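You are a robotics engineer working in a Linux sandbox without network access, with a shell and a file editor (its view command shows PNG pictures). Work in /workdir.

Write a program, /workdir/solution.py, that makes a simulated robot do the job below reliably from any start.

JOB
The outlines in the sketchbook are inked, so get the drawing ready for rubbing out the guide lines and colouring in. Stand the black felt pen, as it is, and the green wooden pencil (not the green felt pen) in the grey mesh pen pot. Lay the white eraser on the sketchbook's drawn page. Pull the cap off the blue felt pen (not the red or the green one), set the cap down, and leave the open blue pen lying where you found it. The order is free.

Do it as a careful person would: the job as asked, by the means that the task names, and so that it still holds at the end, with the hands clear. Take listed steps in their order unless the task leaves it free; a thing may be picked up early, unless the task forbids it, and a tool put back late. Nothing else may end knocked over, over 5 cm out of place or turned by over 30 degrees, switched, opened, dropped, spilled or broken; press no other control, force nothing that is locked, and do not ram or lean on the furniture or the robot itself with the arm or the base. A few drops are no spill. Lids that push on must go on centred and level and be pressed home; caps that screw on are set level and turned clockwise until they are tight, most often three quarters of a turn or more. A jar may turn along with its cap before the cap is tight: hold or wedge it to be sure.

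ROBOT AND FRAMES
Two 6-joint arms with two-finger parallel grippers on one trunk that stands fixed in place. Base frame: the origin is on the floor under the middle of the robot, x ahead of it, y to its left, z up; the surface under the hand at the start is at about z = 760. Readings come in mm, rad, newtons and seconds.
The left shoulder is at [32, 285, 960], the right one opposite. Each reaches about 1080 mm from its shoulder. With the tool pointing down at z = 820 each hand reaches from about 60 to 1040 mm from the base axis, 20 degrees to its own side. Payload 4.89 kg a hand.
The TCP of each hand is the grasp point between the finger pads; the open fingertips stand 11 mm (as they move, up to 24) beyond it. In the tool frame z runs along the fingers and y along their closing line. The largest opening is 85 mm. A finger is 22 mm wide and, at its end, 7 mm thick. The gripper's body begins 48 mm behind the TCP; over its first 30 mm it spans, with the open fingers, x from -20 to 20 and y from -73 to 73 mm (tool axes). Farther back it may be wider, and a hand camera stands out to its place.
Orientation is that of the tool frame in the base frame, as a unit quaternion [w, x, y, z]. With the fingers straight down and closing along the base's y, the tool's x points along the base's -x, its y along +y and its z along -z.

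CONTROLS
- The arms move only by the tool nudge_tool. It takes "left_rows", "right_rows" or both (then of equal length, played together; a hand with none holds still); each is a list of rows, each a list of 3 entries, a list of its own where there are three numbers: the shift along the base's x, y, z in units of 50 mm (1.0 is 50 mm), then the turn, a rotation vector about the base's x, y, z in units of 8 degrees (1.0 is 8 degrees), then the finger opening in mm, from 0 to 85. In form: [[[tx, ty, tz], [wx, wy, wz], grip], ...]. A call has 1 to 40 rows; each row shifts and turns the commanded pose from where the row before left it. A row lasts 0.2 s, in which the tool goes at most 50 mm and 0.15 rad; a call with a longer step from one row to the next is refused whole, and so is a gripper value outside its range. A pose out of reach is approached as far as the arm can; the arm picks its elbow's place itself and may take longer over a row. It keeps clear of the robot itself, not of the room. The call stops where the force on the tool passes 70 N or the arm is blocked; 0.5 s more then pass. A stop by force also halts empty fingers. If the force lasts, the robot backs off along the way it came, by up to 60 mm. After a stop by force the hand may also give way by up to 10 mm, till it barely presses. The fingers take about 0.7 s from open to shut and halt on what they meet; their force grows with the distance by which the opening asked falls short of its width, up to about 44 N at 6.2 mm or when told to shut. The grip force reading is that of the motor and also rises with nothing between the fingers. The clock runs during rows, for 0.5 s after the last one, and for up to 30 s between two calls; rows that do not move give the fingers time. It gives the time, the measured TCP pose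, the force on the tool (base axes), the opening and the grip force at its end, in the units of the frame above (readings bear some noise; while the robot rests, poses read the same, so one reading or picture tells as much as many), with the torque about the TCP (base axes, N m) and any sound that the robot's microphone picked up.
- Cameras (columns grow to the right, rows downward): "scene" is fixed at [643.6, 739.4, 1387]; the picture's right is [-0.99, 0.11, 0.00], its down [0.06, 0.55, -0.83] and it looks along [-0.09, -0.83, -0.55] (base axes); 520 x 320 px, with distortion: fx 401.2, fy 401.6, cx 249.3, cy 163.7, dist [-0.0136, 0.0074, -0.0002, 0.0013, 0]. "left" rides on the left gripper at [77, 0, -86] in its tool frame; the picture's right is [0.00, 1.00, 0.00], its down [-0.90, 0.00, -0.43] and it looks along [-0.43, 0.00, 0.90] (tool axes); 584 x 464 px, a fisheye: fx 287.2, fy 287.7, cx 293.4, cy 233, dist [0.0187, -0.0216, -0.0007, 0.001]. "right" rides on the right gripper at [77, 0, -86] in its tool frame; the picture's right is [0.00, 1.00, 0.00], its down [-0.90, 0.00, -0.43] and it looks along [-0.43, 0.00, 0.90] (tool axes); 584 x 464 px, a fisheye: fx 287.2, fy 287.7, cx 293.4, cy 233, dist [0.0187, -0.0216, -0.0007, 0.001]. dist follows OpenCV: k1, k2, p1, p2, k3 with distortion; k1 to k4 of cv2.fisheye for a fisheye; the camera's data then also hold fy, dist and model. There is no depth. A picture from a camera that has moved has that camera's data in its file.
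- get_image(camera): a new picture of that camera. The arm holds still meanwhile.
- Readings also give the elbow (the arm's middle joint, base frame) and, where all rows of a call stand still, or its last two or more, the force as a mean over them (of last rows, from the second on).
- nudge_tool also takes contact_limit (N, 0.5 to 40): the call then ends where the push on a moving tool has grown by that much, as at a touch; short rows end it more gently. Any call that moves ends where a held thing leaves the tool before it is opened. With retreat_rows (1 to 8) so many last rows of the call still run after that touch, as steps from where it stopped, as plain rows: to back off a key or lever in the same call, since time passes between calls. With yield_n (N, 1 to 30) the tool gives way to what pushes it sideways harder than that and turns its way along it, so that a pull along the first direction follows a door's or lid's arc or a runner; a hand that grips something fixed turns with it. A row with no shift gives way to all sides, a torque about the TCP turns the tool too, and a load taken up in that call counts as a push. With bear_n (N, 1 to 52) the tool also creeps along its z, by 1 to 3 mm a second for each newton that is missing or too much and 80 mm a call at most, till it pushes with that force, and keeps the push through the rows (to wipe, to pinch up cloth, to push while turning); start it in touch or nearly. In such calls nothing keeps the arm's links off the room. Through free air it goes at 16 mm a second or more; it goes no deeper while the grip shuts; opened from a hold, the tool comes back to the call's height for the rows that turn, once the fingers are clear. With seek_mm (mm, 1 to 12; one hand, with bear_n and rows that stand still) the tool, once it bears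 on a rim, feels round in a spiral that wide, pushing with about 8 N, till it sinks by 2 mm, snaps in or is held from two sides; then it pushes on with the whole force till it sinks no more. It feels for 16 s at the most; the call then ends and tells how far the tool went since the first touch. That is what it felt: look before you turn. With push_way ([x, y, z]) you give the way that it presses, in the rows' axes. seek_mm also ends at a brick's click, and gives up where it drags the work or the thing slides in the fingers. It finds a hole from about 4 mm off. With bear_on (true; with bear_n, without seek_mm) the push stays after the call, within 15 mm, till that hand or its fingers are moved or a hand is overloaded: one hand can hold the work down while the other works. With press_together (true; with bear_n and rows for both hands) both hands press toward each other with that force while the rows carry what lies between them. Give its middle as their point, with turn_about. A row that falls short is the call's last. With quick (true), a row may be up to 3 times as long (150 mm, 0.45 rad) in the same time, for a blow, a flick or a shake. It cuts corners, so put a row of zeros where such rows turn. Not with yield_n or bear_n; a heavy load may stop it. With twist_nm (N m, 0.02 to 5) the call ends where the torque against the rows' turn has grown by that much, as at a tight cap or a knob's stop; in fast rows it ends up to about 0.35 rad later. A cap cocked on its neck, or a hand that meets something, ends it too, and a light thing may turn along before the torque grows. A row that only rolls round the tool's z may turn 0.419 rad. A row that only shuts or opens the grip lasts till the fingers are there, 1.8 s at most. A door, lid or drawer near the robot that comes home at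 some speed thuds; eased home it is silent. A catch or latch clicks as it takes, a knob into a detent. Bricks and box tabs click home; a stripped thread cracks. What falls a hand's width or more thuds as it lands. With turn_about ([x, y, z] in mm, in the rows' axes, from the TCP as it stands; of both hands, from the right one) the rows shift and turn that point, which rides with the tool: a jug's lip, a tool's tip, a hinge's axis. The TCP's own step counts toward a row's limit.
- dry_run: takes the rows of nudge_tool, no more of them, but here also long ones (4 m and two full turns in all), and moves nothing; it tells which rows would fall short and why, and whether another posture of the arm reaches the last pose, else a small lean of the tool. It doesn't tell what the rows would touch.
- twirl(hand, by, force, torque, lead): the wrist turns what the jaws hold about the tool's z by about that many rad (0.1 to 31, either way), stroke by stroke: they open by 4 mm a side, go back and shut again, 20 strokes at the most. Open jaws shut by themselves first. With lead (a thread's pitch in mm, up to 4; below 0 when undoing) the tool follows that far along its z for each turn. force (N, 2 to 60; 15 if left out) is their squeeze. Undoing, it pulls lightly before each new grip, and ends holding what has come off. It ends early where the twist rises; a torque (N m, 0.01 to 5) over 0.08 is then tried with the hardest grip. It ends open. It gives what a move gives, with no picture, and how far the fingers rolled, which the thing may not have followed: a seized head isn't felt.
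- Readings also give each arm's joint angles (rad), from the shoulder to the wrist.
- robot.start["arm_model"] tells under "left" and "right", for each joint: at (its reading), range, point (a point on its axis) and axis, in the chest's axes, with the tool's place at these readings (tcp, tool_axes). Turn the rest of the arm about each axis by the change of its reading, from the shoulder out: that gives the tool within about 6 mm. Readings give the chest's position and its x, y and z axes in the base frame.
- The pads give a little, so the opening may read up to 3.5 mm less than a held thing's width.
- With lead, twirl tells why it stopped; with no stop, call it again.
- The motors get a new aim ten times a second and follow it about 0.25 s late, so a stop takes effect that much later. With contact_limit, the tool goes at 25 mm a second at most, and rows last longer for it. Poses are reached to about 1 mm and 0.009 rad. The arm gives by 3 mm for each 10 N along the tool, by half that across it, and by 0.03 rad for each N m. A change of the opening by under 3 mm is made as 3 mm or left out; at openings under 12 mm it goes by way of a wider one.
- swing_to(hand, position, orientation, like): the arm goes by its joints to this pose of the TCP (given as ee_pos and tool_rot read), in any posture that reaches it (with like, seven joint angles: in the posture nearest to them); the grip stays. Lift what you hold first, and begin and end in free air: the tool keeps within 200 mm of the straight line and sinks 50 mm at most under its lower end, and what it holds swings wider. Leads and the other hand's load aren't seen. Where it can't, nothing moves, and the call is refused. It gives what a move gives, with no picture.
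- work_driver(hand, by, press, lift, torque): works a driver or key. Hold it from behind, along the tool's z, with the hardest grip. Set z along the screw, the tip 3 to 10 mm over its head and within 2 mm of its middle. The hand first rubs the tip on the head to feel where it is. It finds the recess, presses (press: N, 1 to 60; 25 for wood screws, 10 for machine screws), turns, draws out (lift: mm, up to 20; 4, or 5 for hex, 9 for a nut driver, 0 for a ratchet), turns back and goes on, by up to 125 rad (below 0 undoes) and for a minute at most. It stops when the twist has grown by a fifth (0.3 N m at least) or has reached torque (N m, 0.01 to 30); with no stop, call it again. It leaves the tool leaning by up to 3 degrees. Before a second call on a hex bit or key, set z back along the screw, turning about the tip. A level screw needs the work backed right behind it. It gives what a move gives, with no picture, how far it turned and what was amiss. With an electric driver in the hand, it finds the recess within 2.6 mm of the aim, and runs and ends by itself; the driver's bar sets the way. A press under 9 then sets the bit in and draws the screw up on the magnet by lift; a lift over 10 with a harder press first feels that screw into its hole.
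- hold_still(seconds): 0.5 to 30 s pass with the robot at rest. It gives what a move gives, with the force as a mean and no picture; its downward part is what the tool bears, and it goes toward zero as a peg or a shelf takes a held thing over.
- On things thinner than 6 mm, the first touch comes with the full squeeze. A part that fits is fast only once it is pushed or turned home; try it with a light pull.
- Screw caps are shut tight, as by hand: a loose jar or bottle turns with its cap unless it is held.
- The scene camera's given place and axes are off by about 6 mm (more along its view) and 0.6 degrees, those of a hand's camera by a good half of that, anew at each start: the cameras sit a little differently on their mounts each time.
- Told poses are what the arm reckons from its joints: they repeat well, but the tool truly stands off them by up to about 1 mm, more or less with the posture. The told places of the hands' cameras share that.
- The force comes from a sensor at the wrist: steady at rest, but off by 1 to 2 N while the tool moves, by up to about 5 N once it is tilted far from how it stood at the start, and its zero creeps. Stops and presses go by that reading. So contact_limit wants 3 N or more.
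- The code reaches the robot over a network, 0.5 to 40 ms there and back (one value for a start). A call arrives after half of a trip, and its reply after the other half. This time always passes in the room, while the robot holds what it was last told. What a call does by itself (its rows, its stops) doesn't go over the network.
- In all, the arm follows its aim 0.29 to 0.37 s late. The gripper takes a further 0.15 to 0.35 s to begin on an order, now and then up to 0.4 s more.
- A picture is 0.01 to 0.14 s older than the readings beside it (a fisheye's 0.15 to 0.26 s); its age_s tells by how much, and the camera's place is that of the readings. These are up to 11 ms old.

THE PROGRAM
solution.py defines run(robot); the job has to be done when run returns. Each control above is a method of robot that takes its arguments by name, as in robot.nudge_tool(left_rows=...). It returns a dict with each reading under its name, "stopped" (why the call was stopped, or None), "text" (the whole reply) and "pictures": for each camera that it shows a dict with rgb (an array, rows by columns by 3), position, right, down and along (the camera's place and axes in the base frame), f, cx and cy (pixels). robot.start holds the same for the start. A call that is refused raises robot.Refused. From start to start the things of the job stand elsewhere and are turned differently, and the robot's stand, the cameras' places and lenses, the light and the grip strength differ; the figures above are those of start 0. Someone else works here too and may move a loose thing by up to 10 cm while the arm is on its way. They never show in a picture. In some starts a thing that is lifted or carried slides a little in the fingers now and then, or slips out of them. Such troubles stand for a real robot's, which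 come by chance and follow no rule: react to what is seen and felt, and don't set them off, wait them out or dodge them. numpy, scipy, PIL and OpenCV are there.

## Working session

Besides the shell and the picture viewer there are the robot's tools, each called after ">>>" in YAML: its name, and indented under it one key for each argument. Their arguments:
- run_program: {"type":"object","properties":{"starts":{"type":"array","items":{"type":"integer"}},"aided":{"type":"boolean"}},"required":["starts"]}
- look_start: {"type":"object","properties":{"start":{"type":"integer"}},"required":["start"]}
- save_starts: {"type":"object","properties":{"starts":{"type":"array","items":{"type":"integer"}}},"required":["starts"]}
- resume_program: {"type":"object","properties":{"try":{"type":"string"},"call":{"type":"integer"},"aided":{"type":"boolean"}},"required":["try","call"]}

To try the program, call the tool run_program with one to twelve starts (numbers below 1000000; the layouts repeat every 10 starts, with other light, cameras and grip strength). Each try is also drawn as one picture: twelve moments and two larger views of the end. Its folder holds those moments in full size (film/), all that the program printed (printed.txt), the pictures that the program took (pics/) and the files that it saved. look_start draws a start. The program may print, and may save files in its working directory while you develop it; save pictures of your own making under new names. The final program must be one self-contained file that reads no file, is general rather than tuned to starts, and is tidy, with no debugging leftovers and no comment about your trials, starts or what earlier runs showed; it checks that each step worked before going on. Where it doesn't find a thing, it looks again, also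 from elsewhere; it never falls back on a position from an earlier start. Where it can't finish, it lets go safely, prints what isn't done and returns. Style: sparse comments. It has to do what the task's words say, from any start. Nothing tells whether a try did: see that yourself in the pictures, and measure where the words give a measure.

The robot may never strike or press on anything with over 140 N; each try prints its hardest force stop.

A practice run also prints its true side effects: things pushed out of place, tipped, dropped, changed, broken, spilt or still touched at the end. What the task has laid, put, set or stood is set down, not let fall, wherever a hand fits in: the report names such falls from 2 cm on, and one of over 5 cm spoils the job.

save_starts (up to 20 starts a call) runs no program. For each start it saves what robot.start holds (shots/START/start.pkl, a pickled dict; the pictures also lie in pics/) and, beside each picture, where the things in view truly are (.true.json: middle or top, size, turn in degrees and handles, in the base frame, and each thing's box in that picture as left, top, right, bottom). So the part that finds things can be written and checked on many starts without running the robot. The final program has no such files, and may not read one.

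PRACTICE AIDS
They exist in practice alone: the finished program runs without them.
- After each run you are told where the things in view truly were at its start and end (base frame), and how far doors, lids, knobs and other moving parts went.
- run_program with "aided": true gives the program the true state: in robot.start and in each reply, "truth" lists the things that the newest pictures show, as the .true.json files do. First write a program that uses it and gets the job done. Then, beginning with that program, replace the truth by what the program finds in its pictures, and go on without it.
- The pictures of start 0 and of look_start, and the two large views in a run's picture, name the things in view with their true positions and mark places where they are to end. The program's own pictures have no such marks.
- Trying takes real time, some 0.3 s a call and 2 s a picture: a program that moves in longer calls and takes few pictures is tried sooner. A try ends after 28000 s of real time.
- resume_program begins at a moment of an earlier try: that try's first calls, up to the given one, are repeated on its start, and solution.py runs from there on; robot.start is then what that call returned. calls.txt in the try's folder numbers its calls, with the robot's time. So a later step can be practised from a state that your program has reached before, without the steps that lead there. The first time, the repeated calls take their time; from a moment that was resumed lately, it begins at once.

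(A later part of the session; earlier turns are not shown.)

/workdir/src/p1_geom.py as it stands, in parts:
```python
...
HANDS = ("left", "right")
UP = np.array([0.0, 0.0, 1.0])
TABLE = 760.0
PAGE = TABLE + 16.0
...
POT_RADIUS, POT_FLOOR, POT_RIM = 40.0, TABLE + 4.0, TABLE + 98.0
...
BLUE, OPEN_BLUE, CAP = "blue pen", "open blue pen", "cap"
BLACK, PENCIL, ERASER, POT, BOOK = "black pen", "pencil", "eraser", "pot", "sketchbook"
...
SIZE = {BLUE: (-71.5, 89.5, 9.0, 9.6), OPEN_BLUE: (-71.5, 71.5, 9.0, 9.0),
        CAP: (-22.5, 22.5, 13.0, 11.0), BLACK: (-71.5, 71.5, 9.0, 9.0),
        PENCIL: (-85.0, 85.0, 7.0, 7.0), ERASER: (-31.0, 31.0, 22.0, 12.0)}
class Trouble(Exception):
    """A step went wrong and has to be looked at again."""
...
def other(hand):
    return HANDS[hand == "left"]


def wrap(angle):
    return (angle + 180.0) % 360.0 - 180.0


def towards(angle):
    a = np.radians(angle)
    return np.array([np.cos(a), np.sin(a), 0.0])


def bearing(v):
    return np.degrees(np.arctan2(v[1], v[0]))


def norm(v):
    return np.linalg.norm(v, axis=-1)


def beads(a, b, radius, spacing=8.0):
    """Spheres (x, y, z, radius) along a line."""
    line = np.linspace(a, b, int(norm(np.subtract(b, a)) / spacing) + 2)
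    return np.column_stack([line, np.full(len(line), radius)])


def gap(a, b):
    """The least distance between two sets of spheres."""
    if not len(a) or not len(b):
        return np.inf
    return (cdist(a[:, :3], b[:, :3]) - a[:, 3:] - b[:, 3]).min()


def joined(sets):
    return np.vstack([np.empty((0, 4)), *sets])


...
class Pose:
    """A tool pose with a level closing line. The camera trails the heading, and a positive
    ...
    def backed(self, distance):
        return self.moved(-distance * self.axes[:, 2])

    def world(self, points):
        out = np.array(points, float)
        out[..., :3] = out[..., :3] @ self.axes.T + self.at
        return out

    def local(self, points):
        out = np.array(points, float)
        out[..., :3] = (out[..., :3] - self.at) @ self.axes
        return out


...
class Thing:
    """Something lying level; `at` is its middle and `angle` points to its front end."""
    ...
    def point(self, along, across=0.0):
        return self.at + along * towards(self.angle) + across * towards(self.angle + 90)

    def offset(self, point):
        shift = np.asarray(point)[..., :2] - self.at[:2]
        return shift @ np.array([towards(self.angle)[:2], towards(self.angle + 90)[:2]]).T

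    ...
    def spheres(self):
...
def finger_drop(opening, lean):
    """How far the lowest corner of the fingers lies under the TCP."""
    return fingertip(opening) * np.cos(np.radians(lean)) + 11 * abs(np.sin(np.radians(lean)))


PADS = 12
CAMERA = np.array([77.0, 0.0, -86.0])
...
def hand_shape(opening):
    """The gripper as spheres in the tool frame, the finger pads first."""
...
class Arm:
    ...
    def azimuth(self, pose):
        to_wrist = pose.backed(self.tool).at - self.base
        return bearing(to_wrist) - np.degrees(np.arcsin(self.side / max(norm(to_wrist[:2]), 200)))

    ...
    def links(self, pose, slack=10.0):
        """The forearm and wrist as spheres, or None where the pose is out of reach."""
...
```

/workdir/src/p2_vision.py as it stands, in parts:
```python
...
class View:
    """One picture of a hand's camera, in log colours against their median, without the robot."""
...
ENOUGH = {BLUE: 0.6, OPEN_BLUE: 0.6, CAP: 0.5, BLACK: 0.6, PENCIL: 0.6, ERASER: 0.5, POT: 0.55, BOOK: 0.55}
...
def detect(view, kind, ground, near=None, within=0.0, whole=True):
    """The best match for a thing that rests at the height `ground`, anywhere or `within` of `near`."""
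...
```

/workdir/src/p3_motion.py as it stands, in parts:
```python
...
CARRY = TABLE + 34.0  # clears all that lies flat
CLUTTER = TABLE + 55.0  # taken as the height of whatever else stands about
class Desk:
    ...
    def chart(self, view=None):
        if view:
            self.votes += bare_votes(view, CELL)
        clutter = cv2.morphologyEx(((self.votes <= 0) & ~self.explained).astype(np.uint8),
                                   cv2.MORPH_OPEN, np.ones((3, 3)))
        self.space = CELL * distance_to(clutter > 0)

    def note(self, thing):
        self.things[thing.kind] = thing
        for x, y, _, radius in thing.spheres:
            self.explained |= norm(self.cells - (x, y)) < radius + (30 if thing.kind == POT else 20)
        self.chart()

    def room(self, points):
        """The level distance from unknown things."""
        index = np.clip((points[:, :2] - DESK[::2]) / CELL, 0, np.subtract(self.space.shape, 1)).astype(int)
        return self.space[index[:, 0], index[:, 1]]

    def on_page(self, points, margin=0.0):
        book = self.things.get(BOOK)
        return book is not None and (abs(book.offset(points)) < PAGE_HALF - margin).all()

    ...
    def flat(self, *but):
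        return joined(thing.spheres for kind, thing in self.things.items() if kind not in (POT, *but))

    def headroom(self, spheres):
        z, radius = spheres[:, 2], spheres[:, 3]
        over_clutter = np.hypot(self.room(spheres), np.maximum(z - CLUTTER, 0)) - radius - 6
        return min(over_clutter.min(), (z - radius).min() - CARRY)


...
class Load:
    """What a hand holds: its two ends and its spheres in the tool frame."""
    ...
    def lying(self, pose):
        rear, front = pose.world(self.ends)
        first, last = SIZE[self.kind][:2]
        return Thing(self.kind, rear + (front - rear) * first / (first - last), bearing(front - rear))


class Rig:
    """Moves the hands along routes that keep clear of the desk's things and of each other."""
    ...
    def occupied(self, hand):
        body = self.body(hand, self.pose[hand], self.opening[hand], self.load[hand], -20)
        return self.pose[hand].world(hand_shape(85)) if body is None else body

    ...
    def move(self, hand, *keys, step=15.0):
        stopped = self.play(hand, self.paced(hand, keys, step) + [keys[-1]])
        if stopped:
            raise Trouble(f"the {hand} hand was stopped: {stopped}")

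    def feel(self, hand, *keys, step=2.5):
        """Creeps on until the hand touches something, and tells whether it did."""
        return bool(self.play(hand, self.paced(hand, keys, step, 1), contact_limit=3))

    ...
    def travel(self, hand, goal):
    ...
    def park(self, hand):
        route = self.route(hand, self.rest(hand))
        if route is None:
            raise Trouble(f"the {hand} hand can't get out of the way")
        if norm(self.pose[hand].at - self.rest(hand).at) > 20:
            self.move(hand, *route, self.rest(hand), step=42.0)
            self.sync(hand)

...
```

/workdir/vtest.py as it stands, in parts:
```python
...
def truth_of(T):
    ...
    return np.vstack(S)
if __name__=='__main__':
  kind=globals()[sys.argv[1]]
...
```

```bash
cd /workdir; cat > src/p4_plan.py <<'E'
# ---------------------------------------------------------------- planning

HOVER = 32.0
PULL = 42.0
RELEASE = 30  # opening that lets a pen go in the pot
# For each pen: the end that may stand on top (0 rear, 1 front), where it is gripped, and a cost.
TOPS = {BLACK: [(0, -60.0, 0)], PENCIL: [(1, 53.0, 0), (0, -70.0, 25)]}


@dataclass(eq=False)
class Grip:
    hand: str
    pose: Pose
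    width: float
    cost: float = 0.0

    @property
    def opening(self):
        return int(self.width + 22)

    def load(self, thing):
        return Load(thing.kind, self.pose.local(thing.ends), self.pose.local(thing.spheres), self.width)


def follow(pose, old, new):
    """The pose that is to `new` what the given one is to `old`."""
    return Pose(new.point(*old.offset(pose.at)) + (pose.at[2] - old.at[2]) * UP,
                pose.heading + new.angle - old.angle, pose.lean)


def cheapest(options):
    """The rest of the (cost, ...) tuple with the lowest finite cost, or None."""
    best = min(options, key=lambda option: option[0], default=(np.inf,))
    return best[1:] if np.isfinite(best[0]) else None


def share_seen(pose, points, blockers):
    """The share of the points that the hand's camera would show."""
    eye = pose.world(CAMERA)
    rays = points - eye
    lengths = norm(rays)[:, None]
    rays = rays / lengths
    x, y, z = (rays @ pose.axes).T
    off_axis = np.arccos(np.clip(0.9 * z - 0.43 * x, -1, 1))
    framed = (off_axis < 0.9) & (off_axis * abs(0.9 * x + 0.43 * z) < 0.74 * np.sin(off_axis))
    blockers = blockers[norm(blockers[:, :3] - eye) > blockers[:, 3] + 30]
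    along = np.clip(rays @ (blockers[:, :3] - eye).T, 0, lengths)
    blocked = norm(eye + along[..., None] * rays[:, None] - blockers[:, :3]) < 1.1 * blockers[:, 3] + 5
    return (framed & ~blocked.any(1)).mean()


class Planner:
    def __init__(self, rig, desk):
        self.rig, self.desk = rig, desk

    def twist(self, hand, pose):
        return abs(wrap(pose.heading - self.rig.arms[hand].azimuth(pose)))

    def free(self, hand, pose):
        body = self.rig.body(hand, pose, 85, self.rig.load[hand])
        return body is not None and gap(body, self.desk.tall()) > 20 and self.desk.headroom(body) > 0

    def look(self, thing, tried):
        """A hand and a pose for a close look at the thing, unlike those already tried."""
        options = []
        points = thing.spheres[:: 1 + len(thing.spheres) // 30, :3]
        blockers = self.desk.tall() if thing.kind != POT else joined([])
        nearest = 190 if thing.kind in (POT, BOOK) or tried else 140
        for hand, turn, lean, distance in product(HANDS, (0, -35, 35, -70, 70, -110, 110), (0, 20, 35),
                                                  (nearest, nearest + 45, nearest + 100)):
            outward = thing.at - self.rig.arms[hand].base
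            pose = Pose(np.zeros(3), bearing(outward) + turn, lean)
            pose = pose.moved(thing.at - pose.world((17, 0, distance)))
            cost = (0.2 * abs(turn) + 0.3 * distance + 0.2 * abs(outward[1])
                    + abs(lean - np.interp(thing.at[0], (780, 900), (0, 20)))
                    + sum(60 for old in tried if norm(old.world(CAMERA) - pose.world(CAMERA)) < 70))
            options.append((cost, hand, pose))
        for _, hand, pose in sorted(options, key=lambda option: option[0]):
            if self.free(hand, pose) and share_seen(pose, points, joined([blockers, pose.world(hand_shape(85))])) > 0.97:
                return hand, pose
        raise Trouble(f"there is no place from which to look at the {thing.kind}")

    def look_back(self, hand, entry):
        """A pose beside the entry to the pot from which the loaded hand sees it."""
        shape, points = hand_shape(round(self.rig.load[hand].width)), self.desk.things[POT].spheres[::3, :3]
        options = []
        for distance, turn, rise in product((60, 90, 120), range(-90, 91, 30), (10, 40)):
            pose = entry.moved(distance * towards(entry.heading + turn) + rise * UP)
            if self.free(hand, pose):
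                options.append((distance + rise + 0.3 * norm(pose.at - self.rig.pose[hand].at)
                                - 600 * share_seen(pose, points, pose.world(shape)), pose))
        return (cheapest(options) or [entry])[0]

    def strain(self, grip, but):
        """What it costs to work at this pose, among all things `but` some; infinite if it can't be."""
        hand, pose = grip.hand, grip.pose
        body = self.rig.body(hand, pose, grip.opening)
        if body is None or self.rig.arms[hand].links(pose.moved((HOVER + 10) * UP)) is None:
            return np.inf
        pads, rest = body[:PADS], body[PADS:]
        margin = min(gap(body, self.desk.tall()) - 8, gap(pads, self.desk.flat(*but)) - 3,
                     gap(rest, self.desk.flat(*(kind for kind in but if kind != BOOK))) - 3,
                     (rest[:, 2] - rest[:, 3]).min() - TABLE - 6)
        low = body[body[:, 2] - body[:, 3] < CLUTTER]
        crowding = np.max(low[:, 3] + 5 - self.desk.room(low), initial=0)
        return (np.inf if margin < 0 else 3 * max(0, 12 - margin) + crowding + 0.5 * abs(pose.lean)
                + 0.06 * self.twist(hand, pose) + 10 * (self.rig.arms[hand].links(pose, 30) is None))

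    def grips(self, thing, places, leans, turns=(0, 180), hands=HANDS):
        """Ways to take a lying thing, the easiest first; the fingers go as deep as the ground allows."""
        rear, front, width, _ = SIZE[thing.kind]
        on_book, grips = thing.at[2] > PAGE, []
        for hand, along, lean, turn in product(hands, places, leans, turns):
            at, lengthwise = thing.point(along), turn % 180 != 0
            if lengthwise and along:
                continue
            grip = Grip(hand, None, front - rear if lengthwise else width)
            ground = self.desk.ground(at, -25) if on_book else TABLE
            at[2] = max(at[2] - 14, ground) + finger_drop(grip.opening, lean)
            grip.pose = Pose(at, thing.angle + turn, lean)
            grip.cost = (self.strain(grip, [thing.kind] + [BOOK] * int(on_book))
                         + 0.6 * abs(along - places[0]) + 25 * lengthwise)
            grips.append(grip)
        return sorted((grip for grip in grips if grip.cost < np.inf), key=lambda grip: grip.cost)

    def laying(self, grip, thing, spots):
        """(cost, pose) for laying the gripped thing on each of the (cost, thing) spots."""
        for cost, spot in spots:
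            pose = follow(grip.pose, thing, spot)
            but = [thing.kind] + [BOOK] * int(spot.at[2] > PAGE)
            yield (cost + self.strain(replace(grip, pose=pose), but)
                   + 0.04 * abs(wrap(spot.angle - thing.angle)), pose)

    def page_spots(self):
        book, spots = self.desk.things[BOOK], []
        others = self.desk.flat(ERASER, BOOK)
        for along, across, turn in product((0, -20, 20, -40, 40), (0, -16, 16, -32, 32), range(0, 360, 20)):
            spot = Thing(ERASER, book.point(along, across) + SIZE[ERASER][3] / 2 * UP, book.angle + turn)
            if self.desk.on_page(spot.spheres, 20) and gap(spot.spheres, others) > 8:
                spots.append((np.hypot(along, across), spot))
        return spots

    def table_spots(self, thing, near, turns, avoid=()):
        """Bare places for the thing about a point."""
        others, spots = joined([self.desk.flat(thing.kind), self.desk.tall(), *avoid]), []
        for x, y, turn in product(range(-200, 201, 25), range(-200, 201, 25), turns):
            spot = Thing(thing.kind, np.array([near[0] + x, near[1] + y, TABLE + SIZE[thing.kind][3] / 2]),
                         thing.angle + turn)
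            if self.desk.room(spot.spheres).min() > 35 and gap(spot.spheres, others) > 30:
                spots.append((0.3 * np.hypot(x, y), spot))
        return sorted(spots, key=lambda spot: spot[0])[:150]

    def shifting(self, thing, spots):
        """A grip and the pose to which it takes the thing, for the best of the spots."""
        eraser = thing.kind == ERASER
        grips = self.grips(thing, (0, -14, 14) if eraser else (0, -25, 25), (0, 15, 25, 35, 45),
                           (0, 180, 90, -90) if eraser else (0, 180))
        best, seen = None, set()
        for grip in grips:
            key = grip.hand, grip.pose.lean, grip.width
            if key not in seen or len(spots) == 1:
                seen.add(key)
                for cost, pose in self.laying(grip, thing, spots):
                    if grip.cost + cost < (best[0] if best else np.inf):
                        best = grip.cost + cost, grip, pose
        return best and best[1:]

    def apart(self, grip, mate):
        """The gap between two hands that work together, and while either one hovers."""
        gaps = []
        for rise, mate_rise in ((0, 0), (HOVER, 0), (0, HOVER)):
            gaps.append(gap(self.rig.body(grip.hand, grip.pose.moved(rise * UP), grip.opening),
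                            self.rig.body(mate.hand, mate.pose.moved(mate_rise * UP), mate.opening)))
        return min(gaps)

    def uncapping(self, pen):
        """The grip on the barrel, the place where the pen lies for the pull, and the grip on the cap."""
        holds = self.grips(pen, (-30, -45, -15), (15, 25, -15, -25, -35))
        places = [(0.0, pen)] + [(30 + cost + 0.2 * abs(wrap(spot.angle - pen.angle)), spot) for cost, spot
                                 in self.table_spots(pen, pen.at, (0, 90 - pen.angle, -90 - pen.angle))[::3]]
        best = (np.inf,)
        for place_cost, place in places:
            if place_cost + holds[0].cost > best[0] if holds else True:
                break
            for pull in self.grips(place, (67,), (15, 25, -15, -25, -35)):
                pull.width = SIZE[CAP][2]
                pulled = replace(pull, pose=pull.pose.moved(PULL * towards(place.angle)))
                cap = Thing(CAP, place.point(67 + PULL), place.angle)
                if gap(cap.spheres, self.desk.flat(BLUE)) < 8:
                    continue
                pull_cost = place_cost + max(pull.cost, self.strain(pulled, [BLUE]))
                for hold in holds:
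                    if hold.hand != pull.hand and pull_cost + hold.cost < best[0]:
                        held = replace(hold, pose=follow(hold.pose, pen, place))
                        cost = pull_cost + max(hold.cost, self.strain(held, [BLUE]))
                        margin = self.apart(held, pull) if cost < best[0] else 0
                        if margin > 12 and cost + max(0, 22 - margin) < best[0]:
                            best = cost + max(0, 22 - margin), hold, place, pull
        return cheapest([best])

    def insertions(self, hand, load, top, heading):
        """(cost, entry, final) poses that bring the pen's foot to the floor of the pot."""
        pot, tall, foot = self.desk.things[POT], self.desk.tall(), load.ends[1 - top]
        standing = joined(beads(*ends, 4.5) for ends in self.desk.standing.values())
        down = foot - load.ends[top]
        in_hand = np.degrees(np.arctan2(-down[0], down[2]))
        sides = (0, -8, 8, -15, 15) if len(standing) else (0,)
        for angle, tilt, side in product(range(-180, 180, 15), (12, 20, 28), sides):
            pose, run = Pose(np.zeros(3), angle, tilt - in_hand), 47 * np.tan(np.radians(tilt))
            middle = pot.at + side * towards(angle + 90) - pose.world(foot)
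            entry = pose.moved(middle + (POT_RIM + 18 - TABLE) * UP)
            final = pose.moved(middle + run * towards(angle) + (POT_FLOOR - TABLE) * UP)
            body = self.rig.body(hand, final, RELEASE)
            if body is None or any(self.rig.arms[hand].links(p) is None for p in (entry, final.backed(60))):
                continue
            way = joined(final.moved(s * (entry.at - final.at)).world(load.spheres) for s in (0, 0.3, 0.6, 1))
            margins = np.array([gap(body, tall), 31.5 - np.hypot(run, side), gap(way, standing)])
            if margins[0] > 3:
                yield ((np.maximum(0, (16, 18, 14) - margins) ** 2).sum() / 3 + 0.3 * abs(pose.lean)
                       + 0.06 * (abs(wrap(angle - heading)) + self.twist(hand, pose.moved(final.at))), entry, final)

    def meetings(self, grip, thing, top, along):
        """(cost, offering pose, the other hand's grip, the pen as offered) for handing a pen over."""
        taker = other(grip.hand)
        for x, y, turn in product((600, 680, 540), (-100, -200, 0, 100, 200), (0, -30, 30)):
            to_top = (90 if taker == "left" else -90) + turn
            offered = Thing(thing.kind, np.array([x, y, CARRY + 6]), to_top + 180 * (1 - top))
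            offer = replace(grip, pose=follow(grip.pose, thing, offered))
            cost = (self.strain(offer, [thing.kind]) + 0.05 * norm(offered.at - thing.at)
                    + np.maximum(0, 120 - self.desk.room(offered.spheres)).max() / 4)
            if cost < np.inf:
                pose = Pose(offered.point(along), to_top + 180, 35).backed(7)
                take = Grip(taker, pose, grip.width)
                cost += self.strain(take, [thing.kind])
                margin = self.apart(offer, take) if cost < np.inf else 0
                if margin > 12:
                    yield cost + max(0, 25 - margin), offer.pose, take, offered

    def potting(self, pen):
        """A grip on the pen, its top end, and where the other hand takes it over, if it has to."""
        options = []
        for top, along, end_cost in TOPS[pen.kind]:
            def ending(grip, thing):
                costs = [cost for cost, *_ in self.insertions(grip.hand, grip.load(thing), top, grip.pose.heading)]
                return end_cost + min(costs, default=np.inf)

            for grip in self.grips(pen, (along,), (25, 35, 18), (180 * top,)):
                shallow = grip.pose.at[2] - finger_drop(grip.opening, grip.pose.lean) > pen.at[2] - 10
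                options.append((grip.cost + ending(grip, pen) + 150 * shallow, grip, top, None))
            away = -np.sign(along)
            for grip in self.grips(pen, (10 * away, 25 * away, 40 * away), (0, 15, -15, 25))[:8]:
                meeting = min(self.meetings(grip, pen, top, along), key=lambda m: m[0], default=None)
                if meeting:
                    options.append((grip.cost + meeting[0] + ending(*meeting[2:]) + 30, grip, top, meeting[1:]))
        return cheapest(options)


E
cat > src/p5_job.py <<'E'
# ---------------------------------------------------------------- the job

ROUNDS = 4
# Hand, x, y, heading and lean of the views that together cover the desk, and a second set.
SURVEYS = ((("right", 660, -330, 0, 0), ("right", 660, -110, 0, 0), ("left", 660, 400, 0, 0),
            ("left", 660, 130, 0, 0), ("left", 860, 40, -25, 10)),
           (("right", 600, -420, -50, 0), ("right", 700, -200, 50, 0), ("left", 600, 130, -70, 0),
            ("left", 640, 480, 50, 0), ("left", 860, 330, 0, 10), ("left", 840, 60, 15, 15)))


class Job:
    def __init__(self, robot):
        self.desk = Desk()
        self.rig = Rig(robot, self.desk)
        self.plan = Planner(self.rig, self.desk)
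        self.home = None

    # Finding things

    def go(self, hand, pose):
        rig, idle = self.rig, other(hand)
        body = rig.body(hand, pose, rig.opening[hand], slack=0)
        if body is not None and not rig.load[idle] and gap(body, rig.occupied(idle)) < 110:
            rig.park(idle)
        rig.travel(hand, pose)

    def look(self, hand, pose):
        if not self.rig.load[hand]:
            self.rig.opening[hand] = 85
        self.go(hand, pose)
        return self.rig.view(hand)

    def spot(self, view, kind, near=None, within=0.0, whole=True):
        """The best match on the table or on the page."""
        book = self.desk.things.get(BOOK)
        found = [detect(view, kind, PAGE if kind == BOOK else TABLE, near, within, whole)]
        if book and kind in SIZE and (near is None or norm(near - book.at) < within + 130):
            found.append(detect(view, kind, PAGE, near if within else book.at, within or 130, whole))
            found = [thing for thing in found if thing and (
                self.desk.on_page(thing.at, -12) if thing.at[2] > PAGE else not self.desk.on_page(thing.at, 12))]
        return max(filter(None, found), key=lambda thing: thing.score, default=None)

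    def survey(self, places):
        views = []
        for hand, x, y, heading, lean in places:
            views.append(self.look(hand, Pose(np.array([x, y, TABLE + 300.0 - 3 * lean]), heading, lean)))
            self.desk.chart(views[-1])
        return views

    def candidates(self, kind, views):
        found = [self.spot(view, kind) for view in views]
        distinct = []
        for thing in sorted(filter(None, found), key=lambda thing: -thing.score):
            if thing.score > ENOUGH[kind] - 0.15 and all(norm(thing.at - old.at) > 40 for old in distinct):
                distinct.append(thing)
        return distinct[:2]

    def inspect(self, guess):
        """Looks closely at a thing that should be about there, from elsewhere too if need be."""
        tried = []
        for _ in range(3):
            hand, pose = self.plan.look(guess, tried)
            view = self.look(hand, pose)
            thing = self.spot(view, guess.kind, guess.at, 170)
            if thing and thing.score > ENOUGH[thing.kind]:
                self.desk.note(thing)
                if norm(thing.at - guess.at) < 45:
                    self.watch_pot(view, pose, thing)
                    return thing
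                guess = thing
            else:
                tried.append(pose)
        return None

    def watch_pot(self, view, pose, thing):
        pot = self.desk.things.get(POT)
        if pot and thing.kind != POT and norm(pot.at - thing.at) < 320:
            seen = detect(view, POT, TABLE, pot.at, 120)
            if seen and seen.score > ENOUGH[POT] and norm(seen.at - pot.at) > 15:
                self.note_pot(seen)

    def note_pot(self, pot):
        old = self.desk.things.get(POT, pot)
        self.desk.standing = {kind: ends + pot.at - old.at for kind, ends in self.desk.standing.items()}
        self.desk.note(pot)

    def guesses(self, kind):
        if kind in self.desk.things:
            yield self.desk.things[kind]
        for places in SURVEYS:
            self.desk.things.pop(kind, None)
            yield from self.candidates(kind, self.survey(places))

    def locate(self, kind):
        for guess in self.guesses(kind):
            thing = self.inspect(guess)
            if thing:
                return thing
        raise Trouble(f"the {kind} is not to be found")

    # Handling things

    def close_on(self, grip, kind):
        self.rig.grip(grip.hand, 0)
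        if not -4.5 < self.rig.width(grip.hand) - grip.width < 3.5:
            self.rig.grip(grip.hand, grip.opening)
            raise Trouble(f"the {grip.hand} hand missed the {kind}")

    def reach_down(self, grip):
        """From the hover to the grip's depth, or to just clear of the ground."""
        rig, hand = self.rig, grip.hand
        if rig.feel(hand, grip.pose.moved(-4 * UP)):
            if rig.pose[hand].at[2] > grip.pose.at[2] + 22:
                raise Trouble(f"the {hand} hand met something on its way down")
            growth = finger_drop(max(grip.width - 3, 0), grip.pose.lean) - finger_drop(grip.opening, grip.pose.lean)
            at = np.array([*grip.pose.at[:2], rig.pose[hand].at[2] + max(growth, 0) + 0.7])
            rig.move(hand, replace(grip.pose, at=at))

    def take(self, grip, thing):
        """Closes the hand on a lying thing; gives the grip and the thing as they turned out."""
        rig, hand = self.rig, grip.hand
        rig.grip(hand, grip.opening)
        self.go(hand, grip.pose.moved(HOVER * UP))
        seen = detect(rig.view(hand), thing.kind, thing.at[2] - SIZE[thing.kind][3] / 2, thing.at, 12, whole=False)
        if not seen or seen.score < ENOUGH[thing.kind] - 0.15 or abs(wrap(seen.angle - thing.angle)) > 10:
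            raise Trouble(f"the {thing.kind} is no longer where it was")
        grip = replace(grip, pose=follow(grip.pose, thing, seen))
        rig.move(hand, grip.pose.moved(HOVER * UP))
        self.reach_down(grip)
        self.close_on(grip, thing.kind)
        grip = replace(grip, pose=rig.pose[hand])
        ground = grip.pose.at[2] - finger_drop(max(grip.width - 3, 0), grip.pose.lean) - 0.7
        seen.at[2] = max(seen.at[2], ground + SIZE[thing.kind][3] / 2)
        rig.load[hand] = grip.load(seen)
        del self.desk.things[thing.kind]
        return grip, seen

    def lower(self, hand, pose):
        """Carries the load over a place and feels it down."""
        self.go(hand, pose.moved(14 * UP))
        if not self.rig.feel(hand, pose.moved(-10 * UP), step=2):
            raise Trouble(f"there is nothing under the {self.rig.load[hand].kind}")

    def let_go(self, hand):
        rig = self.rig
        load, rig.load[hand] = rig.load[hand], None
        thing = load.lying(rig.pose[hand])
        thing.at[2] = self.desk.ground(thing.at) + SIZE[load.kind][3] / 2
        self.desk.note(thing)
        rig.grip(hand, int(load.width + 8))
        rig.move(hand, rig.pose[hand].moved(HOVER * UP), step=8)

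    def put_aside(self, hand, avoid=()):
        """Lays what the hand holds on the nearest bare place."""
        load, pose = self.rig.load[hand], self.rig.pose[hand]
        along = load.ends[1] - load.ends[0]
        if abs(along[1]) < norm(along) / 2:
            pose = replace(pose, lean=np.degrees(np.arctan(-along[2] / along[0])))
        thing = load.lying(pose)
        spots = self.plan.table_spots(thing, thing.at, (0, -45, 45), avoid)
        place = cheapest(self.plan.laying(Grip(hand, pose, load.width), thing, spots))
        if not place:
            raise Trouble(f"there is no room for the {load.kind}")
        self.lower(hand, place[0])
        self.let_go(hand)

    def shift(self, thing, spots):
        plan = self.plan.shifting(thing, spots)
        if not plan:
            raise Trouble(f"the {thing.kind} can't be brought to its place")
        planned, pose = plan
        grip, _ = self.take(planned, thing)
        self.lower(grip.hand, pose)
        self.let_go(grip.hand)

    def recover(self):
        for hand in HANDS:
            try:
                if self.rig.load[hand] and self.rig.load[other(hand)] and \
                        self.rig.load[hand].kind == self.rig.load[other(hand)].kind:
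                    self.let_go(hand)
                elif self.rig.load[hand]:
                    self.put_aside(hand)
            except Trouble as trouble:
                print(trouble)

    # The blue pen

    def pull_cap(self):
        rig, pen = self.rig, self.locate(BLUE)
        plan = self.plan.uncapping(pen)
        if not plan:
            raise Trouble("there is no room to pull the cap off")
        hold, place, pull = plan
        hold, found = self.take(hold, pen)
        self.home = self.home or found
        if place is not pen:
            self.lower(hold.hand, follow(hold.pose, found, place))
        held = rig.load[hold.hand].lying(rig.pose[hold.hand])
        pull = replace(pull, pose=follow(pull.pose, place, held))
        rig.grip(pull.hand, pull.opening)
        rig.travel(pull.hand, pull.pose.moved(HOVER * UP))
        self.reach_down(pull)
        self.close_on(pull, CAP)
        pull = replace(pull, pose=rig.pose[pull.hand])
        rig.load[pull.hand] = pull.load(Thing(CAP, held.point(67), held.angle))
        rig.move(pull.hand, pull.pose.moved(PULL * towards(held.angle)), step=5)
        rig.load[hold.hand] = replace(hold, pose=rig.pose[hold.hand]).load(replace(held, kind=OPEN_BLUE))
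        home = replace(self.home, kind=OPEN_BLUE)
        self.put_aside(pull.hand, [home.spheres, replace(held, kind=OPEN_BLUE).spheres])
        if norm(held.at - home.at) > 10:
            rig.park(pull.hand)
            self.lower(hold.hand, follow(hold.pose, found, home))
        self.let_go(hold.hand)

    def uncap(self):
        if OPEN_BLUE not in self.desk.things:
            self.pull_cap()
        pen = self.locate(OPEN_BLUE)
        if not self.at_home(pen):
            self.shift(pen, [(0, replace(self.home, kind=OPEN_BLUE))])
            if not self.at_home(self.locate(OPEN_BLUE)):
                raise Trouble("the blue pen is not back in its place")

    def at_home(self, pen):
        return norm((pen.at - self.home.at)[:2]) < 18 and abs(wrap(pen.angle - self.home.angle)) < 12

    # The eraser

    def lay_eraser(self):
        self.locate(BOOK)
        eraser = self.locate(ERASER)
        if not self.desk.on_page(eraser.spheres, 10):
            self.shift(eraser, self.plan.page_spots())
            self.locate(BOOK)
            if not self.desk.on_page(self.locate(ERASER).spheres, 10):
                raise Trouble("the eraser is not on the page")

    # The pot

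    def hand_over(self, grip, pen, offer, take, offered):
        rig = self.rig
        rig.grip(take.hand, take.opening)
        rig.travel(grip.hand, offer)
        held = rig.load[grip.hand].lying(rig.pose[grip.hand])
        take = replace(take, pose=follow(take.pose, offered, held))
        rig.travel(take.hand, take.pose.moved(HOVER * UP))
        if rig.feel(take.hand, take.pose, step=4):
            raise Trouble(f"the {take.hand} hand met something on its way to the {pen.kind}")
        self.close_on(take, pen.kind)
        rig.load[take.hand], rig.load[grip.hand] = take.load(held), None
        rig.grip(grip.hand, grip.opening)
        rig.move(grip.hand, rig.pose[grip.hand].moved(HOVER * UP), step=10)
        rig.park(grip.hand)

    def insertion(self, hand, top):
        plan = cheapest(self.plan.insertions(hand, self.rig.load[hand], top, self.rig.pose[hand].heading))
        if not plan:
            raise Trouble("the pot is out of reach")
        return plan

    def insert(self, hand, top):
        rig = self.rig
        load = rig.load[hand]
        for _ in range(3):
            view = self.look(hand, self.plan.look_back(hand, self.insertion(hand, top)[0]))
            pot = detect(view, POT, TABLE, self.desk.things[POT].at, 130, whole=False)
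            if not pot or pot.score < ENOUGH[POT]:
                raise Trouble("the pot is no longer where it was")
            moved = norm(pot.at - self.desk.things[POT].at) > 25
            self.note_pot(pot)
            if moved:
                continue
            entry, final = self.insertion(hand, top)
            rig.travel(hand, entry)
            rig.view(hand)
            rig.feel(hand, final.moved(-8 * UP), step=3.5)
            rig.view(hand)
            ends = rig.pose[hand].world(load.ends)
            if ends[1 - top, 2] < POT_FLOOR + 15:
                rig.load[hand] = None
                rig.grip(hand, RELEASE)
                rig.move(hand, rig.pose[hand].backed(60), step=12)
                self.desk.standing[load.kind] = ends
                return
            rig.move(hand, entry)
        raise Trouble(f"the {load.kind} doesn't go into the pot")

    def stand(self, kind):
        self.locate(POT)
        if kind in self.desk.standing:
            return
        pen = self.locate(kind)
        plan = self.plan.potting(pen)
        if not plan:
            raise Trouble(f"the {kind} can't be brought to the pot")
        grip, top, meeting = plan
        grip, pen = self.take(grip, pen)
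        if meeting:
            self.hand_over(grip, pen, *meeting)
        self.insert(meeting[1].hand if meeting else grip.hand, top)
        self.locate(POT)

    def run(self):
        steps = {"uncapping the blue pen": self.uncap, "standing the black pen in the pot": lambda: self.stand(BLACK),
                 "laying the eraser on the page": self.lay_eraser, "standing the pencil in the pot": lambda: self.stand(PENCIL)}
        views = self.survey(SURVEYS[0])
        for kind in (BOOK, POT, BLUE, BLACK, ERASER, PENCIL):
            for thing in self.candidates(kind, views)[:1]:
                self.desk.note(thing)
        todo = list(steps)
        for _ in range(ROUNDS):
            for name in list(todo):
                try:
                    steps[name]()
                    todo.remove(name)
                except Trouble as trouble:
                    print(f"{name}: {trouble}")
                    self.recover()
        for hand in HANDS:
            self.rig.park(hand)
        print("Not done: " + ", ".join(todo) if todo else "Done.")


def run(robot):
    Job(robot).run()
E
cat > build.sh <<'E'
#!/bin/sh
# ./build.sh [dev]: concatenates the sources to solution.py
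cat src/p1_geom.py > solution.py; echo >> solution.py
for f in src/p2_vision.py src/p3_motion.py src/p4_plan.py src/p5_job.py; do cat $f >> solution.py; done
[ "$1" = dev ] && cat src/dev.py >> solution.py
python3 -m py_compile solution.py
E
chmod +x build.sh; ./build.sh; tail -5 src/p1_geom.py | cat -A | tail -3; python3 - <<'E'
import pickle
D=pickle.load(open('/workdir/runs/003_start0/data.pkl','rb'))
for t in D['truth']:
    if t['name'] in('felt pen','eraser','pen pot'): print(t)
E
```

```text
                          beads(bend - 25 * link, centre, 44, 40)])$
$
$
{'name': 'felt pen', 'centre': [868.0, -109.0, 781.0], 'size': [9.0, 9.0, 143.0], 'yaw': -137.0, 'tilt': 90, 'foot_top_z': [775.0, 787.0]}
{'name': 'pen pot', 'top': [625.0, 204.0, 764.0], 'size': [55.0, 55.0], 'yaw': 10.0}
{'name': 'eraser', 'centre': [546.0, 220.0, 766.0], 'size': [62.0, 22.0, 12.0], 'yaw': -78.0, 'tilt': 0, 'foot_top_z': [760.0, 772.0]}
{'name': 'felt pen', 'centre': [621.0, -48.0, 765.0], 'size': [9.0, 9.0, 143.0], 'yaw': 0.0, 'tilt': 90, 'foot_top_z': [759.0, 772.0]}
{'name': 'pen pot', 'centre': [625.0, 204.0, 809.0], 'size': [80.0, 80.0, 98.0], 'yaw': 10.0, 'tilt': 0, 'foot_top_z': [760.0, 858.0]}
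```

```bash
cd /workdir; export PYTHONPATH=$PYTHONPATH:/workdir
cat > ptest.py <<'E'
import pickle,sys,time,numpy as np
from solution import *
from vtest import truth_of,spheres
class Mock:
    def __init__(s,k): s.start=pickle.load(open(f'shots/{k}/start.pkl','rb'))
def setup(k):
    D=pickle.load(open(f'runs/003_start{k}/data.pkl','rb'));tr=truth_of(D['truth']);j=Job(Mock(k))
    for x in D['shots'][:5]: j.desk.chart(View(x['pic'],spheres(x['state'],D['model'])))
    for kind,(c,a) in tr.items():
        z={BLUE:764.8,BLACK:780.5,PENCIL:763.5,ERASER:766,POT:760,BOOK:776}[kind]
        j.desk.note(Thing(kind,np.array([c[0],c[1],z],float),wrap(a)))
    return j
def P(p): return f"{p.at.round().astype(int).tolist()} h{wrap(p.heading):.0f} l{p.lean:.0f}".replace(', ',',')
def G(g): return f"{g.hand[0]}:{P(g.pose)} w{g.width:.0f} c{g.cost:.0f}"
if __name__=='__main__':
  for k in map(int,sys.argv[1:]):
    j=setup(k);T=j.desk.things;t=time.time()
    def lap():
        global t; d=time.time()-t;t=time.time();return f'[{d:.1f}s]'
    print('==',k,'pot',T[POT].at[:2])
    r=j.plan.uncapping(T[BLUE]);print(' cap',r and (G(r[0]),(r[1].at-T[BLUE].at).round().tolist(),G(r[2])),lap())
    for kind in (BLACK,PENCIL):
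        r=j.plan.potting(T[kind])
        if not r: print(kind,None);continue
        g,top,m=r;h=m[1] if m else g;load=h.load(m[2] if m else T[kind])
        e,f=cheapest(j.plan.insertions(h.hand,load,top,h.pose.heading))
        print(' ',kind,G(g),top,m and (P(m[0]),G(m[1])),'->',P(f),lap())
        j.desk.standing[kind]=f.world(load.ends);del T[kind]
        if kind==BLACK:
            r=j.plan.shifting(T[ERASER],j.plan.page_spots());print('  eraser',r and (G(r[0]),P(r[1]),T[BOOK].offset(r[1].at).round()),lap())
E
python3 ptest.py 0 1 2 3 4 5 6 7 8 9
```

```text
== 0 pot [625. 204.]
 cap ('r:[621,-93,785] h90 l25 w9 c26', [0.0, 0.0, 0.0], 'l:[621,19,785] h90 l-15 w13 c14') [0.5s]
  black pen l:[827,-65,791] h-47 l18 w9 c11 0 None -> [620,209,895] h-45 l-60 [0.8s]
  eraser ('r:[543,234,784] h-78 l25 w22 c51', '[908,-120,800] h9 l25', array([-7., 12.])) [0.8s]
  pencil r:[545,-400,783] h0 l0 w7 c1 0 ('[600,-210,819] h90 l0', 'l:[600,-126,806] h-90 l35 w7 c0') -> [648,202,921] h135 l-43 [2.7s]
== 1 pot [664. 430.]
 cap ('r:[621,-79,785] h90 l15 w9 c12', [0.0, 0.0, 0.0], 'l:[621,18,785] h-90 l15 w13 c12') [0.2s]
  black pen l:[827,-65,791] h-47 l18 w9 c11 0 None -> [659,435,895] h-45 l-60 [0.9s]
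  eraser ('r:[610,284,783] h46 l15 w22 c8', '[922,-118,799] h9 l15', array([0., 0.])) [1.4s]
  pencil r:[545,-400,783] h0 l0 w7 c1 0 ('[600,-210,819] h90 l0', 'l:[600,-126,806] h-90 l35 w7 c0') -> [687,428,921] h135 l-43 [3.1s]
== 2 pot [652. 204.]
 cap ('r:[671,-44,785] h90 l25 w9 c26', [50.0, -25.0, 0.0], 'l:[721,43,785] h90 l-15 w13 c14') [6.7s]
  black pen l:[877,-15,791] h-47 l18 w9 c11 0 None -> [649,210,895] h-60 l-60 [0.4s]
  eraser ('r:[745,145,774] h85 l25 w62 c57', '[972,-68,790] h19 l25', array([0., 0.])) [0.4s]
  pencil r:[595,-350,783] h0 l0 w7 c0 0 ('[680,-210,819] h90 l0', 'l:[680,-126,806] h-90 l35 w7 c0') -> [674,196,921] h120 l-43 [3.4s]
== 3 pot [848. 423.]
 cap ('r:[671,-29,785] h90 l15 w9 c12', [0.0, 0.0, 0.0], 'l:[671,68,785] h-90 l15 w13 c12') [0.3s]
  black pen l:[877,-15,791] h-47 l18 w9 c27 0 None -> [846,429,895] h-75 l-60 [0.4s]
  eraser ('r:[799,-72,784] h85 l25 w22 c34', '[972,-68,800] h29 l25', array([0., 0.])) [0.9s]
  pencil r:[595,-350,783] h0 l0 w7 c0 0 ('[600,-210,819] h90 l0', 'l:[600,-126,806] h-90 l35 w7 c0') -> [838,402,921] h105 l-43 [3.1s]
== 4 pot [619. 275.]
 cap ('r:[671,21,785] h90 l15 w9 c12', [25.0, -25.0, 0.0], 'l:[696,93,785] h-90 l15 w13 c12') [3.8s]
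  black pen l:[877,35,791] h-47 l18 w9 c11 0 None -> [614,280,895] h-45 l-60 [0.4s]
  eraser ('l:[761,278,784] h-81 l35 w22 c35', '[960,-11,800] h-31 l35', array([ 2., 14.])) [0.5s]
  pencil r:[595,-300,783] h0 l0 w7 c0 0 ('[680,-210,819] h90 l0', 'l:[680,-126,806] h-90 l35 w7 c0') -> [642,273,921] h135 l-43 [3.4s]
== 5 pot [818. 474.]
 cap ('r:[671,21,785] h90 l15 w9 c12', [0.0, -25.0, 0.0], 'l:[671,93,785] h-90 l15 w13 c12') [0.4s]
  black pen l:[877,35,791] h-47 l18 w9 c11 0 None -> [816,480,895] h-75 l-60 [0.4s]
  eraser ('r:[671,195,784] h37 l25 w22 c13', '[972,-18,800] h29 l25', array([0., 0.])) [1.0s]
  pencil r:[595,-300,783] h0 l0 w7 c0 0 ('[600,-210,819] h90 l0', 'l:[600,-126,806] h-90 l35 w7 c0') -> [808,453,921] h105 l-43 [3.1s]
== 6 pot [617. 471.]
 cap ('r:[621,-29,785] h90 l15 w9 c12', [0.0, 0.0, 0.0], 'l:[621,68,785] h-90 l15 w13 c12') [0.2s]
  black pen l:[827,-15,791] h-47 l18 w9 c11 0 None -> [612,476,895] h-45 l-60 [1.0s]
  eraser ('r:[561,215,783] h-17 l15 w22 c11', '[922,-68,799] h9 l15', array([0., 0.])) [1.3s]
  pencil r:[545,-350,783] h0 l0 w7 c0 0 ('[600,-210,819] h90 l0', 'l:[600,-126,806] h-90 l35 w7 c0') -> [640,469,921] h135 l-43 [3.2s]
== 7 pot [730. 505.]
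 cap ('r:[721,21,785] h90 l15 w9 c12', [0.0, 0.0, 0.0], 'l:[721,118,785] h-90 l15 w13 c12') [0.2s]
  black pen l:[927,35,791] h-47 l18 w9 c11 0 None -> [725,510,895] h-45 l-60 [0.1s]
  eraser ('r:[780,-40,784] h71 l35 w22 c21', '[1007,-12,800] h29 l35', array([ 0., 16.])) [0.7s]
  pencil r:[645,-300,783] h0 l0 w7 c0 0 ('[680,-210,819] h90 l0', 'l:[680,-126,806] h-90 l35 w7 c0') -> [753,503,921] h135 l-43 [3.3s]
== 8 pot [661. 543.]
 cap ('r:[671,-29,785] h90 l15 w9 c12', [0.0, 0.0, 0.0], 'l:[671,68,785] h-90 l15 w13 c12') [0.2s]
  black pen l:[877,-15,791] h-47 l18 w9 c11 0 None -> [656,548,895] h-45 l-60 [0.4s]
  eraser ('r:[596,99,784] h141 l25 w22 c19', '[972,-68,800] h29 l25', array([0., 0.])) [0.8s]
  pencil r:[595,-350,783] h0 l0 w7 c0 0 ('[680,-210,819] h90 l0', 'l:[680,-126,806] h-90 l35 w7 c0') -> [684,541,921] h135 l-43 [3.2s]
== 9 pot [718. 476.]
 cap ('r:[671,-79,785] h90 l15 w9 c12', [0.0, 0.0, 0.0], 'l:[671,18,785] h-90 l15 w13 c12') [0.2s]
  black pen l:[877,-65,791] h-47 l18 w9 c23 0 None -> [713,481,895] h-45 l-60 [0.7s]
  eraser ('r:[750,-139,783] h-26 l15 w22 c10', '[972,-118,799] h9 l15', array([0., 0.])) [0.8s]
  pencil r:[595,-400,783] h0 l0 w7 c1 0 ('[680,-210,819] h90 l0', 'l:[680,-126,806] h-90 l35 w7 c0') -> [741,474,921] h135 l-43 [2.8s]
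```

```bash
cd /workdir; sed -i 's/(along,), (25, 35, 18), (180 \* top,)/(along,), (30, 20), (180 * top,)/; s/\*\* 2).sum() \/ 3 + 0.3 \* abs(pose.lean)/** 2).sum() \/ 3 + 0.6 * abs(pose.lean)/' src/p4_plan.py
cat > src/dev.py <<'E'


# ======== development logging
import pickle, time, traceback, inspect as _inspect
_log, _views, _state = open("log.txt", "w"), [], {"n": 0}
def _P(p): return f"{p.at.round(1).tolist()} h{wrap(p.heading):.1f} l{p.lean:.1f}".replace(", ", ",")
def _who(): return "<".join(f.function for f in _inspect.stack(0)[2:6] if f.function[0] not in "_<")
def L(*a): print(*a, file=_log, flush=True)
class _Robot:
    def __init__(s, r): s.r, s.start, s.Refused = r, r.start, r.Refused
    def nudge_tool(s, **k):
        _state["n"] += 1
        r = s.r.nudge_tool(**k); h = "left" if "left_rows" in k else "right"
        L(f"#{_state['n']} t{r['t']:.0f} {h[0]} {_who()} n{len(k[h+'_rows'])} at{r[h+'_ee_pos']} F{r[h+'_wrist_force']} w{r['left_grip_width']}/{r['right_grip_width']}".replace(", ", ","), (r["stopped"] or "")[:110], ("SOUND " + str(r["sound"])) if r.get("sound") else "")
        _state["last"] = r
        return r
    def get_image(s, **k):
        _state["n"] += 1
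        r = _state["pic"] = s.r.get_image(**k)
        return r
_view = Rig.view
def _view2(self, hand):
    v = _view(self, hand); r = _state["pic"]; truth = r.get("truth")
    _views.append(dict(n=_state["n"], who=_who(), hand=hand, pic=v.camera, truth=truth, pose=(self.pose[hand].at, self.pose[hand].heading, self.pose[hand].lean), width=self.width(hand),
                       mask=joined([self.pose[hand].world(hand_shape(round(max(self.width(hand), 0)))), self.occupied(other(hand))]),
                       load=self.load[hand] and (self.load[hand].kind, self.load[hand].ends), things={k: (t.at, t.angle) for k, t in self.desk.things.items()}, standing=dict(self.desk.standing)))
    L(f"#{_state['n']} VIEW {len(_views)-1} {hand[0]} {_who()} {_P(self.pose[hand])}")
    for h in HANDS:
        ld = self.load[h]
        if ld and truth:
            mid = ld.lying(self.pose[h]).at; d = np.diff(self.pose[h].world(ld.ends), axis=0)[0]
            t = min((t for t in truth if "centre" in t), key=lambda t: norm(t["centre"] - mid))
            L("     held", ld.kind, "true", t["name"], "err(tool)", ((t["centre"] - mid) @ self.pose[h].axes).round(1), "tilt", t["tilt"], "expected", np.degrees(np.arccos(abs(d[2]) / norm(d))).round())
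    return v
Rig.view = _view2
_detect = detect
def detect(view, kind, ground, near=None, within=0.0, whole=True):
    t = _detect(view, kind, ground, near, within, whole)
    if near is not None and t and (t.score > 0.3 or ground == TABLE):
        err = ""
        truth = [x for x in _state["pic"].get("truth") or [] if "centre" in x and x["name"] != "pen cap"]
        if truth and view.camera is _views[-1]["pic"]:
            x = min(truth, key=lambda x: norm(x["centre"][:2] - t.at[:2])); err = f"{x['name']} {(t.at[:2] - x['centre'][:2]).round(1)}"
        L(f"     {kind} {t.at.round(1)} a{t.angle:.1f} s{t.score:.2f} {err}")
    return t
_print = print
def print(*a, **k):
    _print(*a, **k)
    if "file" not in k: L("PRINT", *a)
def run(robot):
    t0 = time.process_time()
    try:
        Job(_Robot(robot)).run()
    except Exception:
        print(traceback.format_exc()[-900:])
    L("cpu", time.process_time() - t0)
    pickle.dump(_views, open("views.pkl", "wb"))
E
./build.sh dev
```

```text
(no output)
```

>>> run_program:
  starts: [6]
  aided: true

```text
start 6: the program ran to its end; ended at 328 s after 151 calls; force stops 0; side effects: none; picture: runs/004_start6/film.png
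truly, at the start (base frame, mm): felt pen middle [868.0, -59.0, 781.0], turned -137.0 degrees; pen pot top [617.0, 471.0, 764.0], turned -17.0 degrees; drawing pencil middle [555.0, -350.0, 764.0], turned -90.0 degrees; eraser middle [561.0, 215.0, 766.0], turned 163.0 degrees; sketchbook middle [924.0, -76.0, 770.0], turned -111.0 degrees; felt pen middle [621.0, 1.0, 765.0], turned 0.0 degrees; pen cap middle [781.0, -182.0, 765.0], turned -43.0 degrees; paint jar lid middle [838.0, -252.0, 799.0], turned -73.0 degrees; pen cap middle [621.0, 69.0, 765.0], turned 0.0 degrees; red paint jar middle [838.0, -252.0, 781.0], turned -73.0 degrees; paint jar lid middle [871.0, -270.0, 799.0], turned -113.0 degrees; pen pot middle [617.0, 471.0, 809.0], turned -17.0 degrees; violet paint jar middle [871.0, -270.0, 781.0], turned -113.0 degrees; mobile phone middle [830.0, -417.0, 765.0], turned -127.0 degrees; paint jar lid middle [907.0, -286.0, 766.0], turned -70.0 degrees; white paint jar middle [935.0, -304.0, 781.0], turned 178.0 degrees
truly, at the end (base frame, mm): felt pen middle [604.0, 490.0, 832.0], turned 117.0 degrees; pen pot top [617.0, 471.0, 764.0], turned -17.0 degrees; drawing pencil middle [615.0, 484.0, 833.0], turned 42.0 degrees; sketchbook middle [924.0, -76.0, 770.0], turned -111.0 degrees; felt pen middle [619.0, 1.0, 765.0], turned -3.0 degrees; pen pot middle [617.0, 471.0, 809.0], turned -17.0 degrees; water spray middle [735.0, -680.0, 872.0], turned -100.0 degrees; mobile phone middle [830.0, -417.0, 765.0], turned -127.0 degrees
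truly, parts that move: water spray trigger turns from 0 (shut) to 20 (open) degrees: -0 at the start, -0 to -0 on the way, -0 at the end; lamp head turns from 0 (shut) to 75 (open) degrees: -0 at the start, -0 to -0 on the way, -0 at the end; painted page turns from 0 (shut) to 181 (open) degrees: -0 at the start, -0 to -0 on the way, -0 at the end; second page turns from 0 (shut) to 181 (open) degrees: -0 at the start, -0 to -0 on the way, -0 at the end; third page turns from 0 (shut) to 181 (open) degrees: -0 at the start, -0 to -0 on the way, -0 at the end
standing the black pen in the pot: the black pen is no longer where it was
standing the black pen in the pot: the pot is no longer where it was
Done.
```

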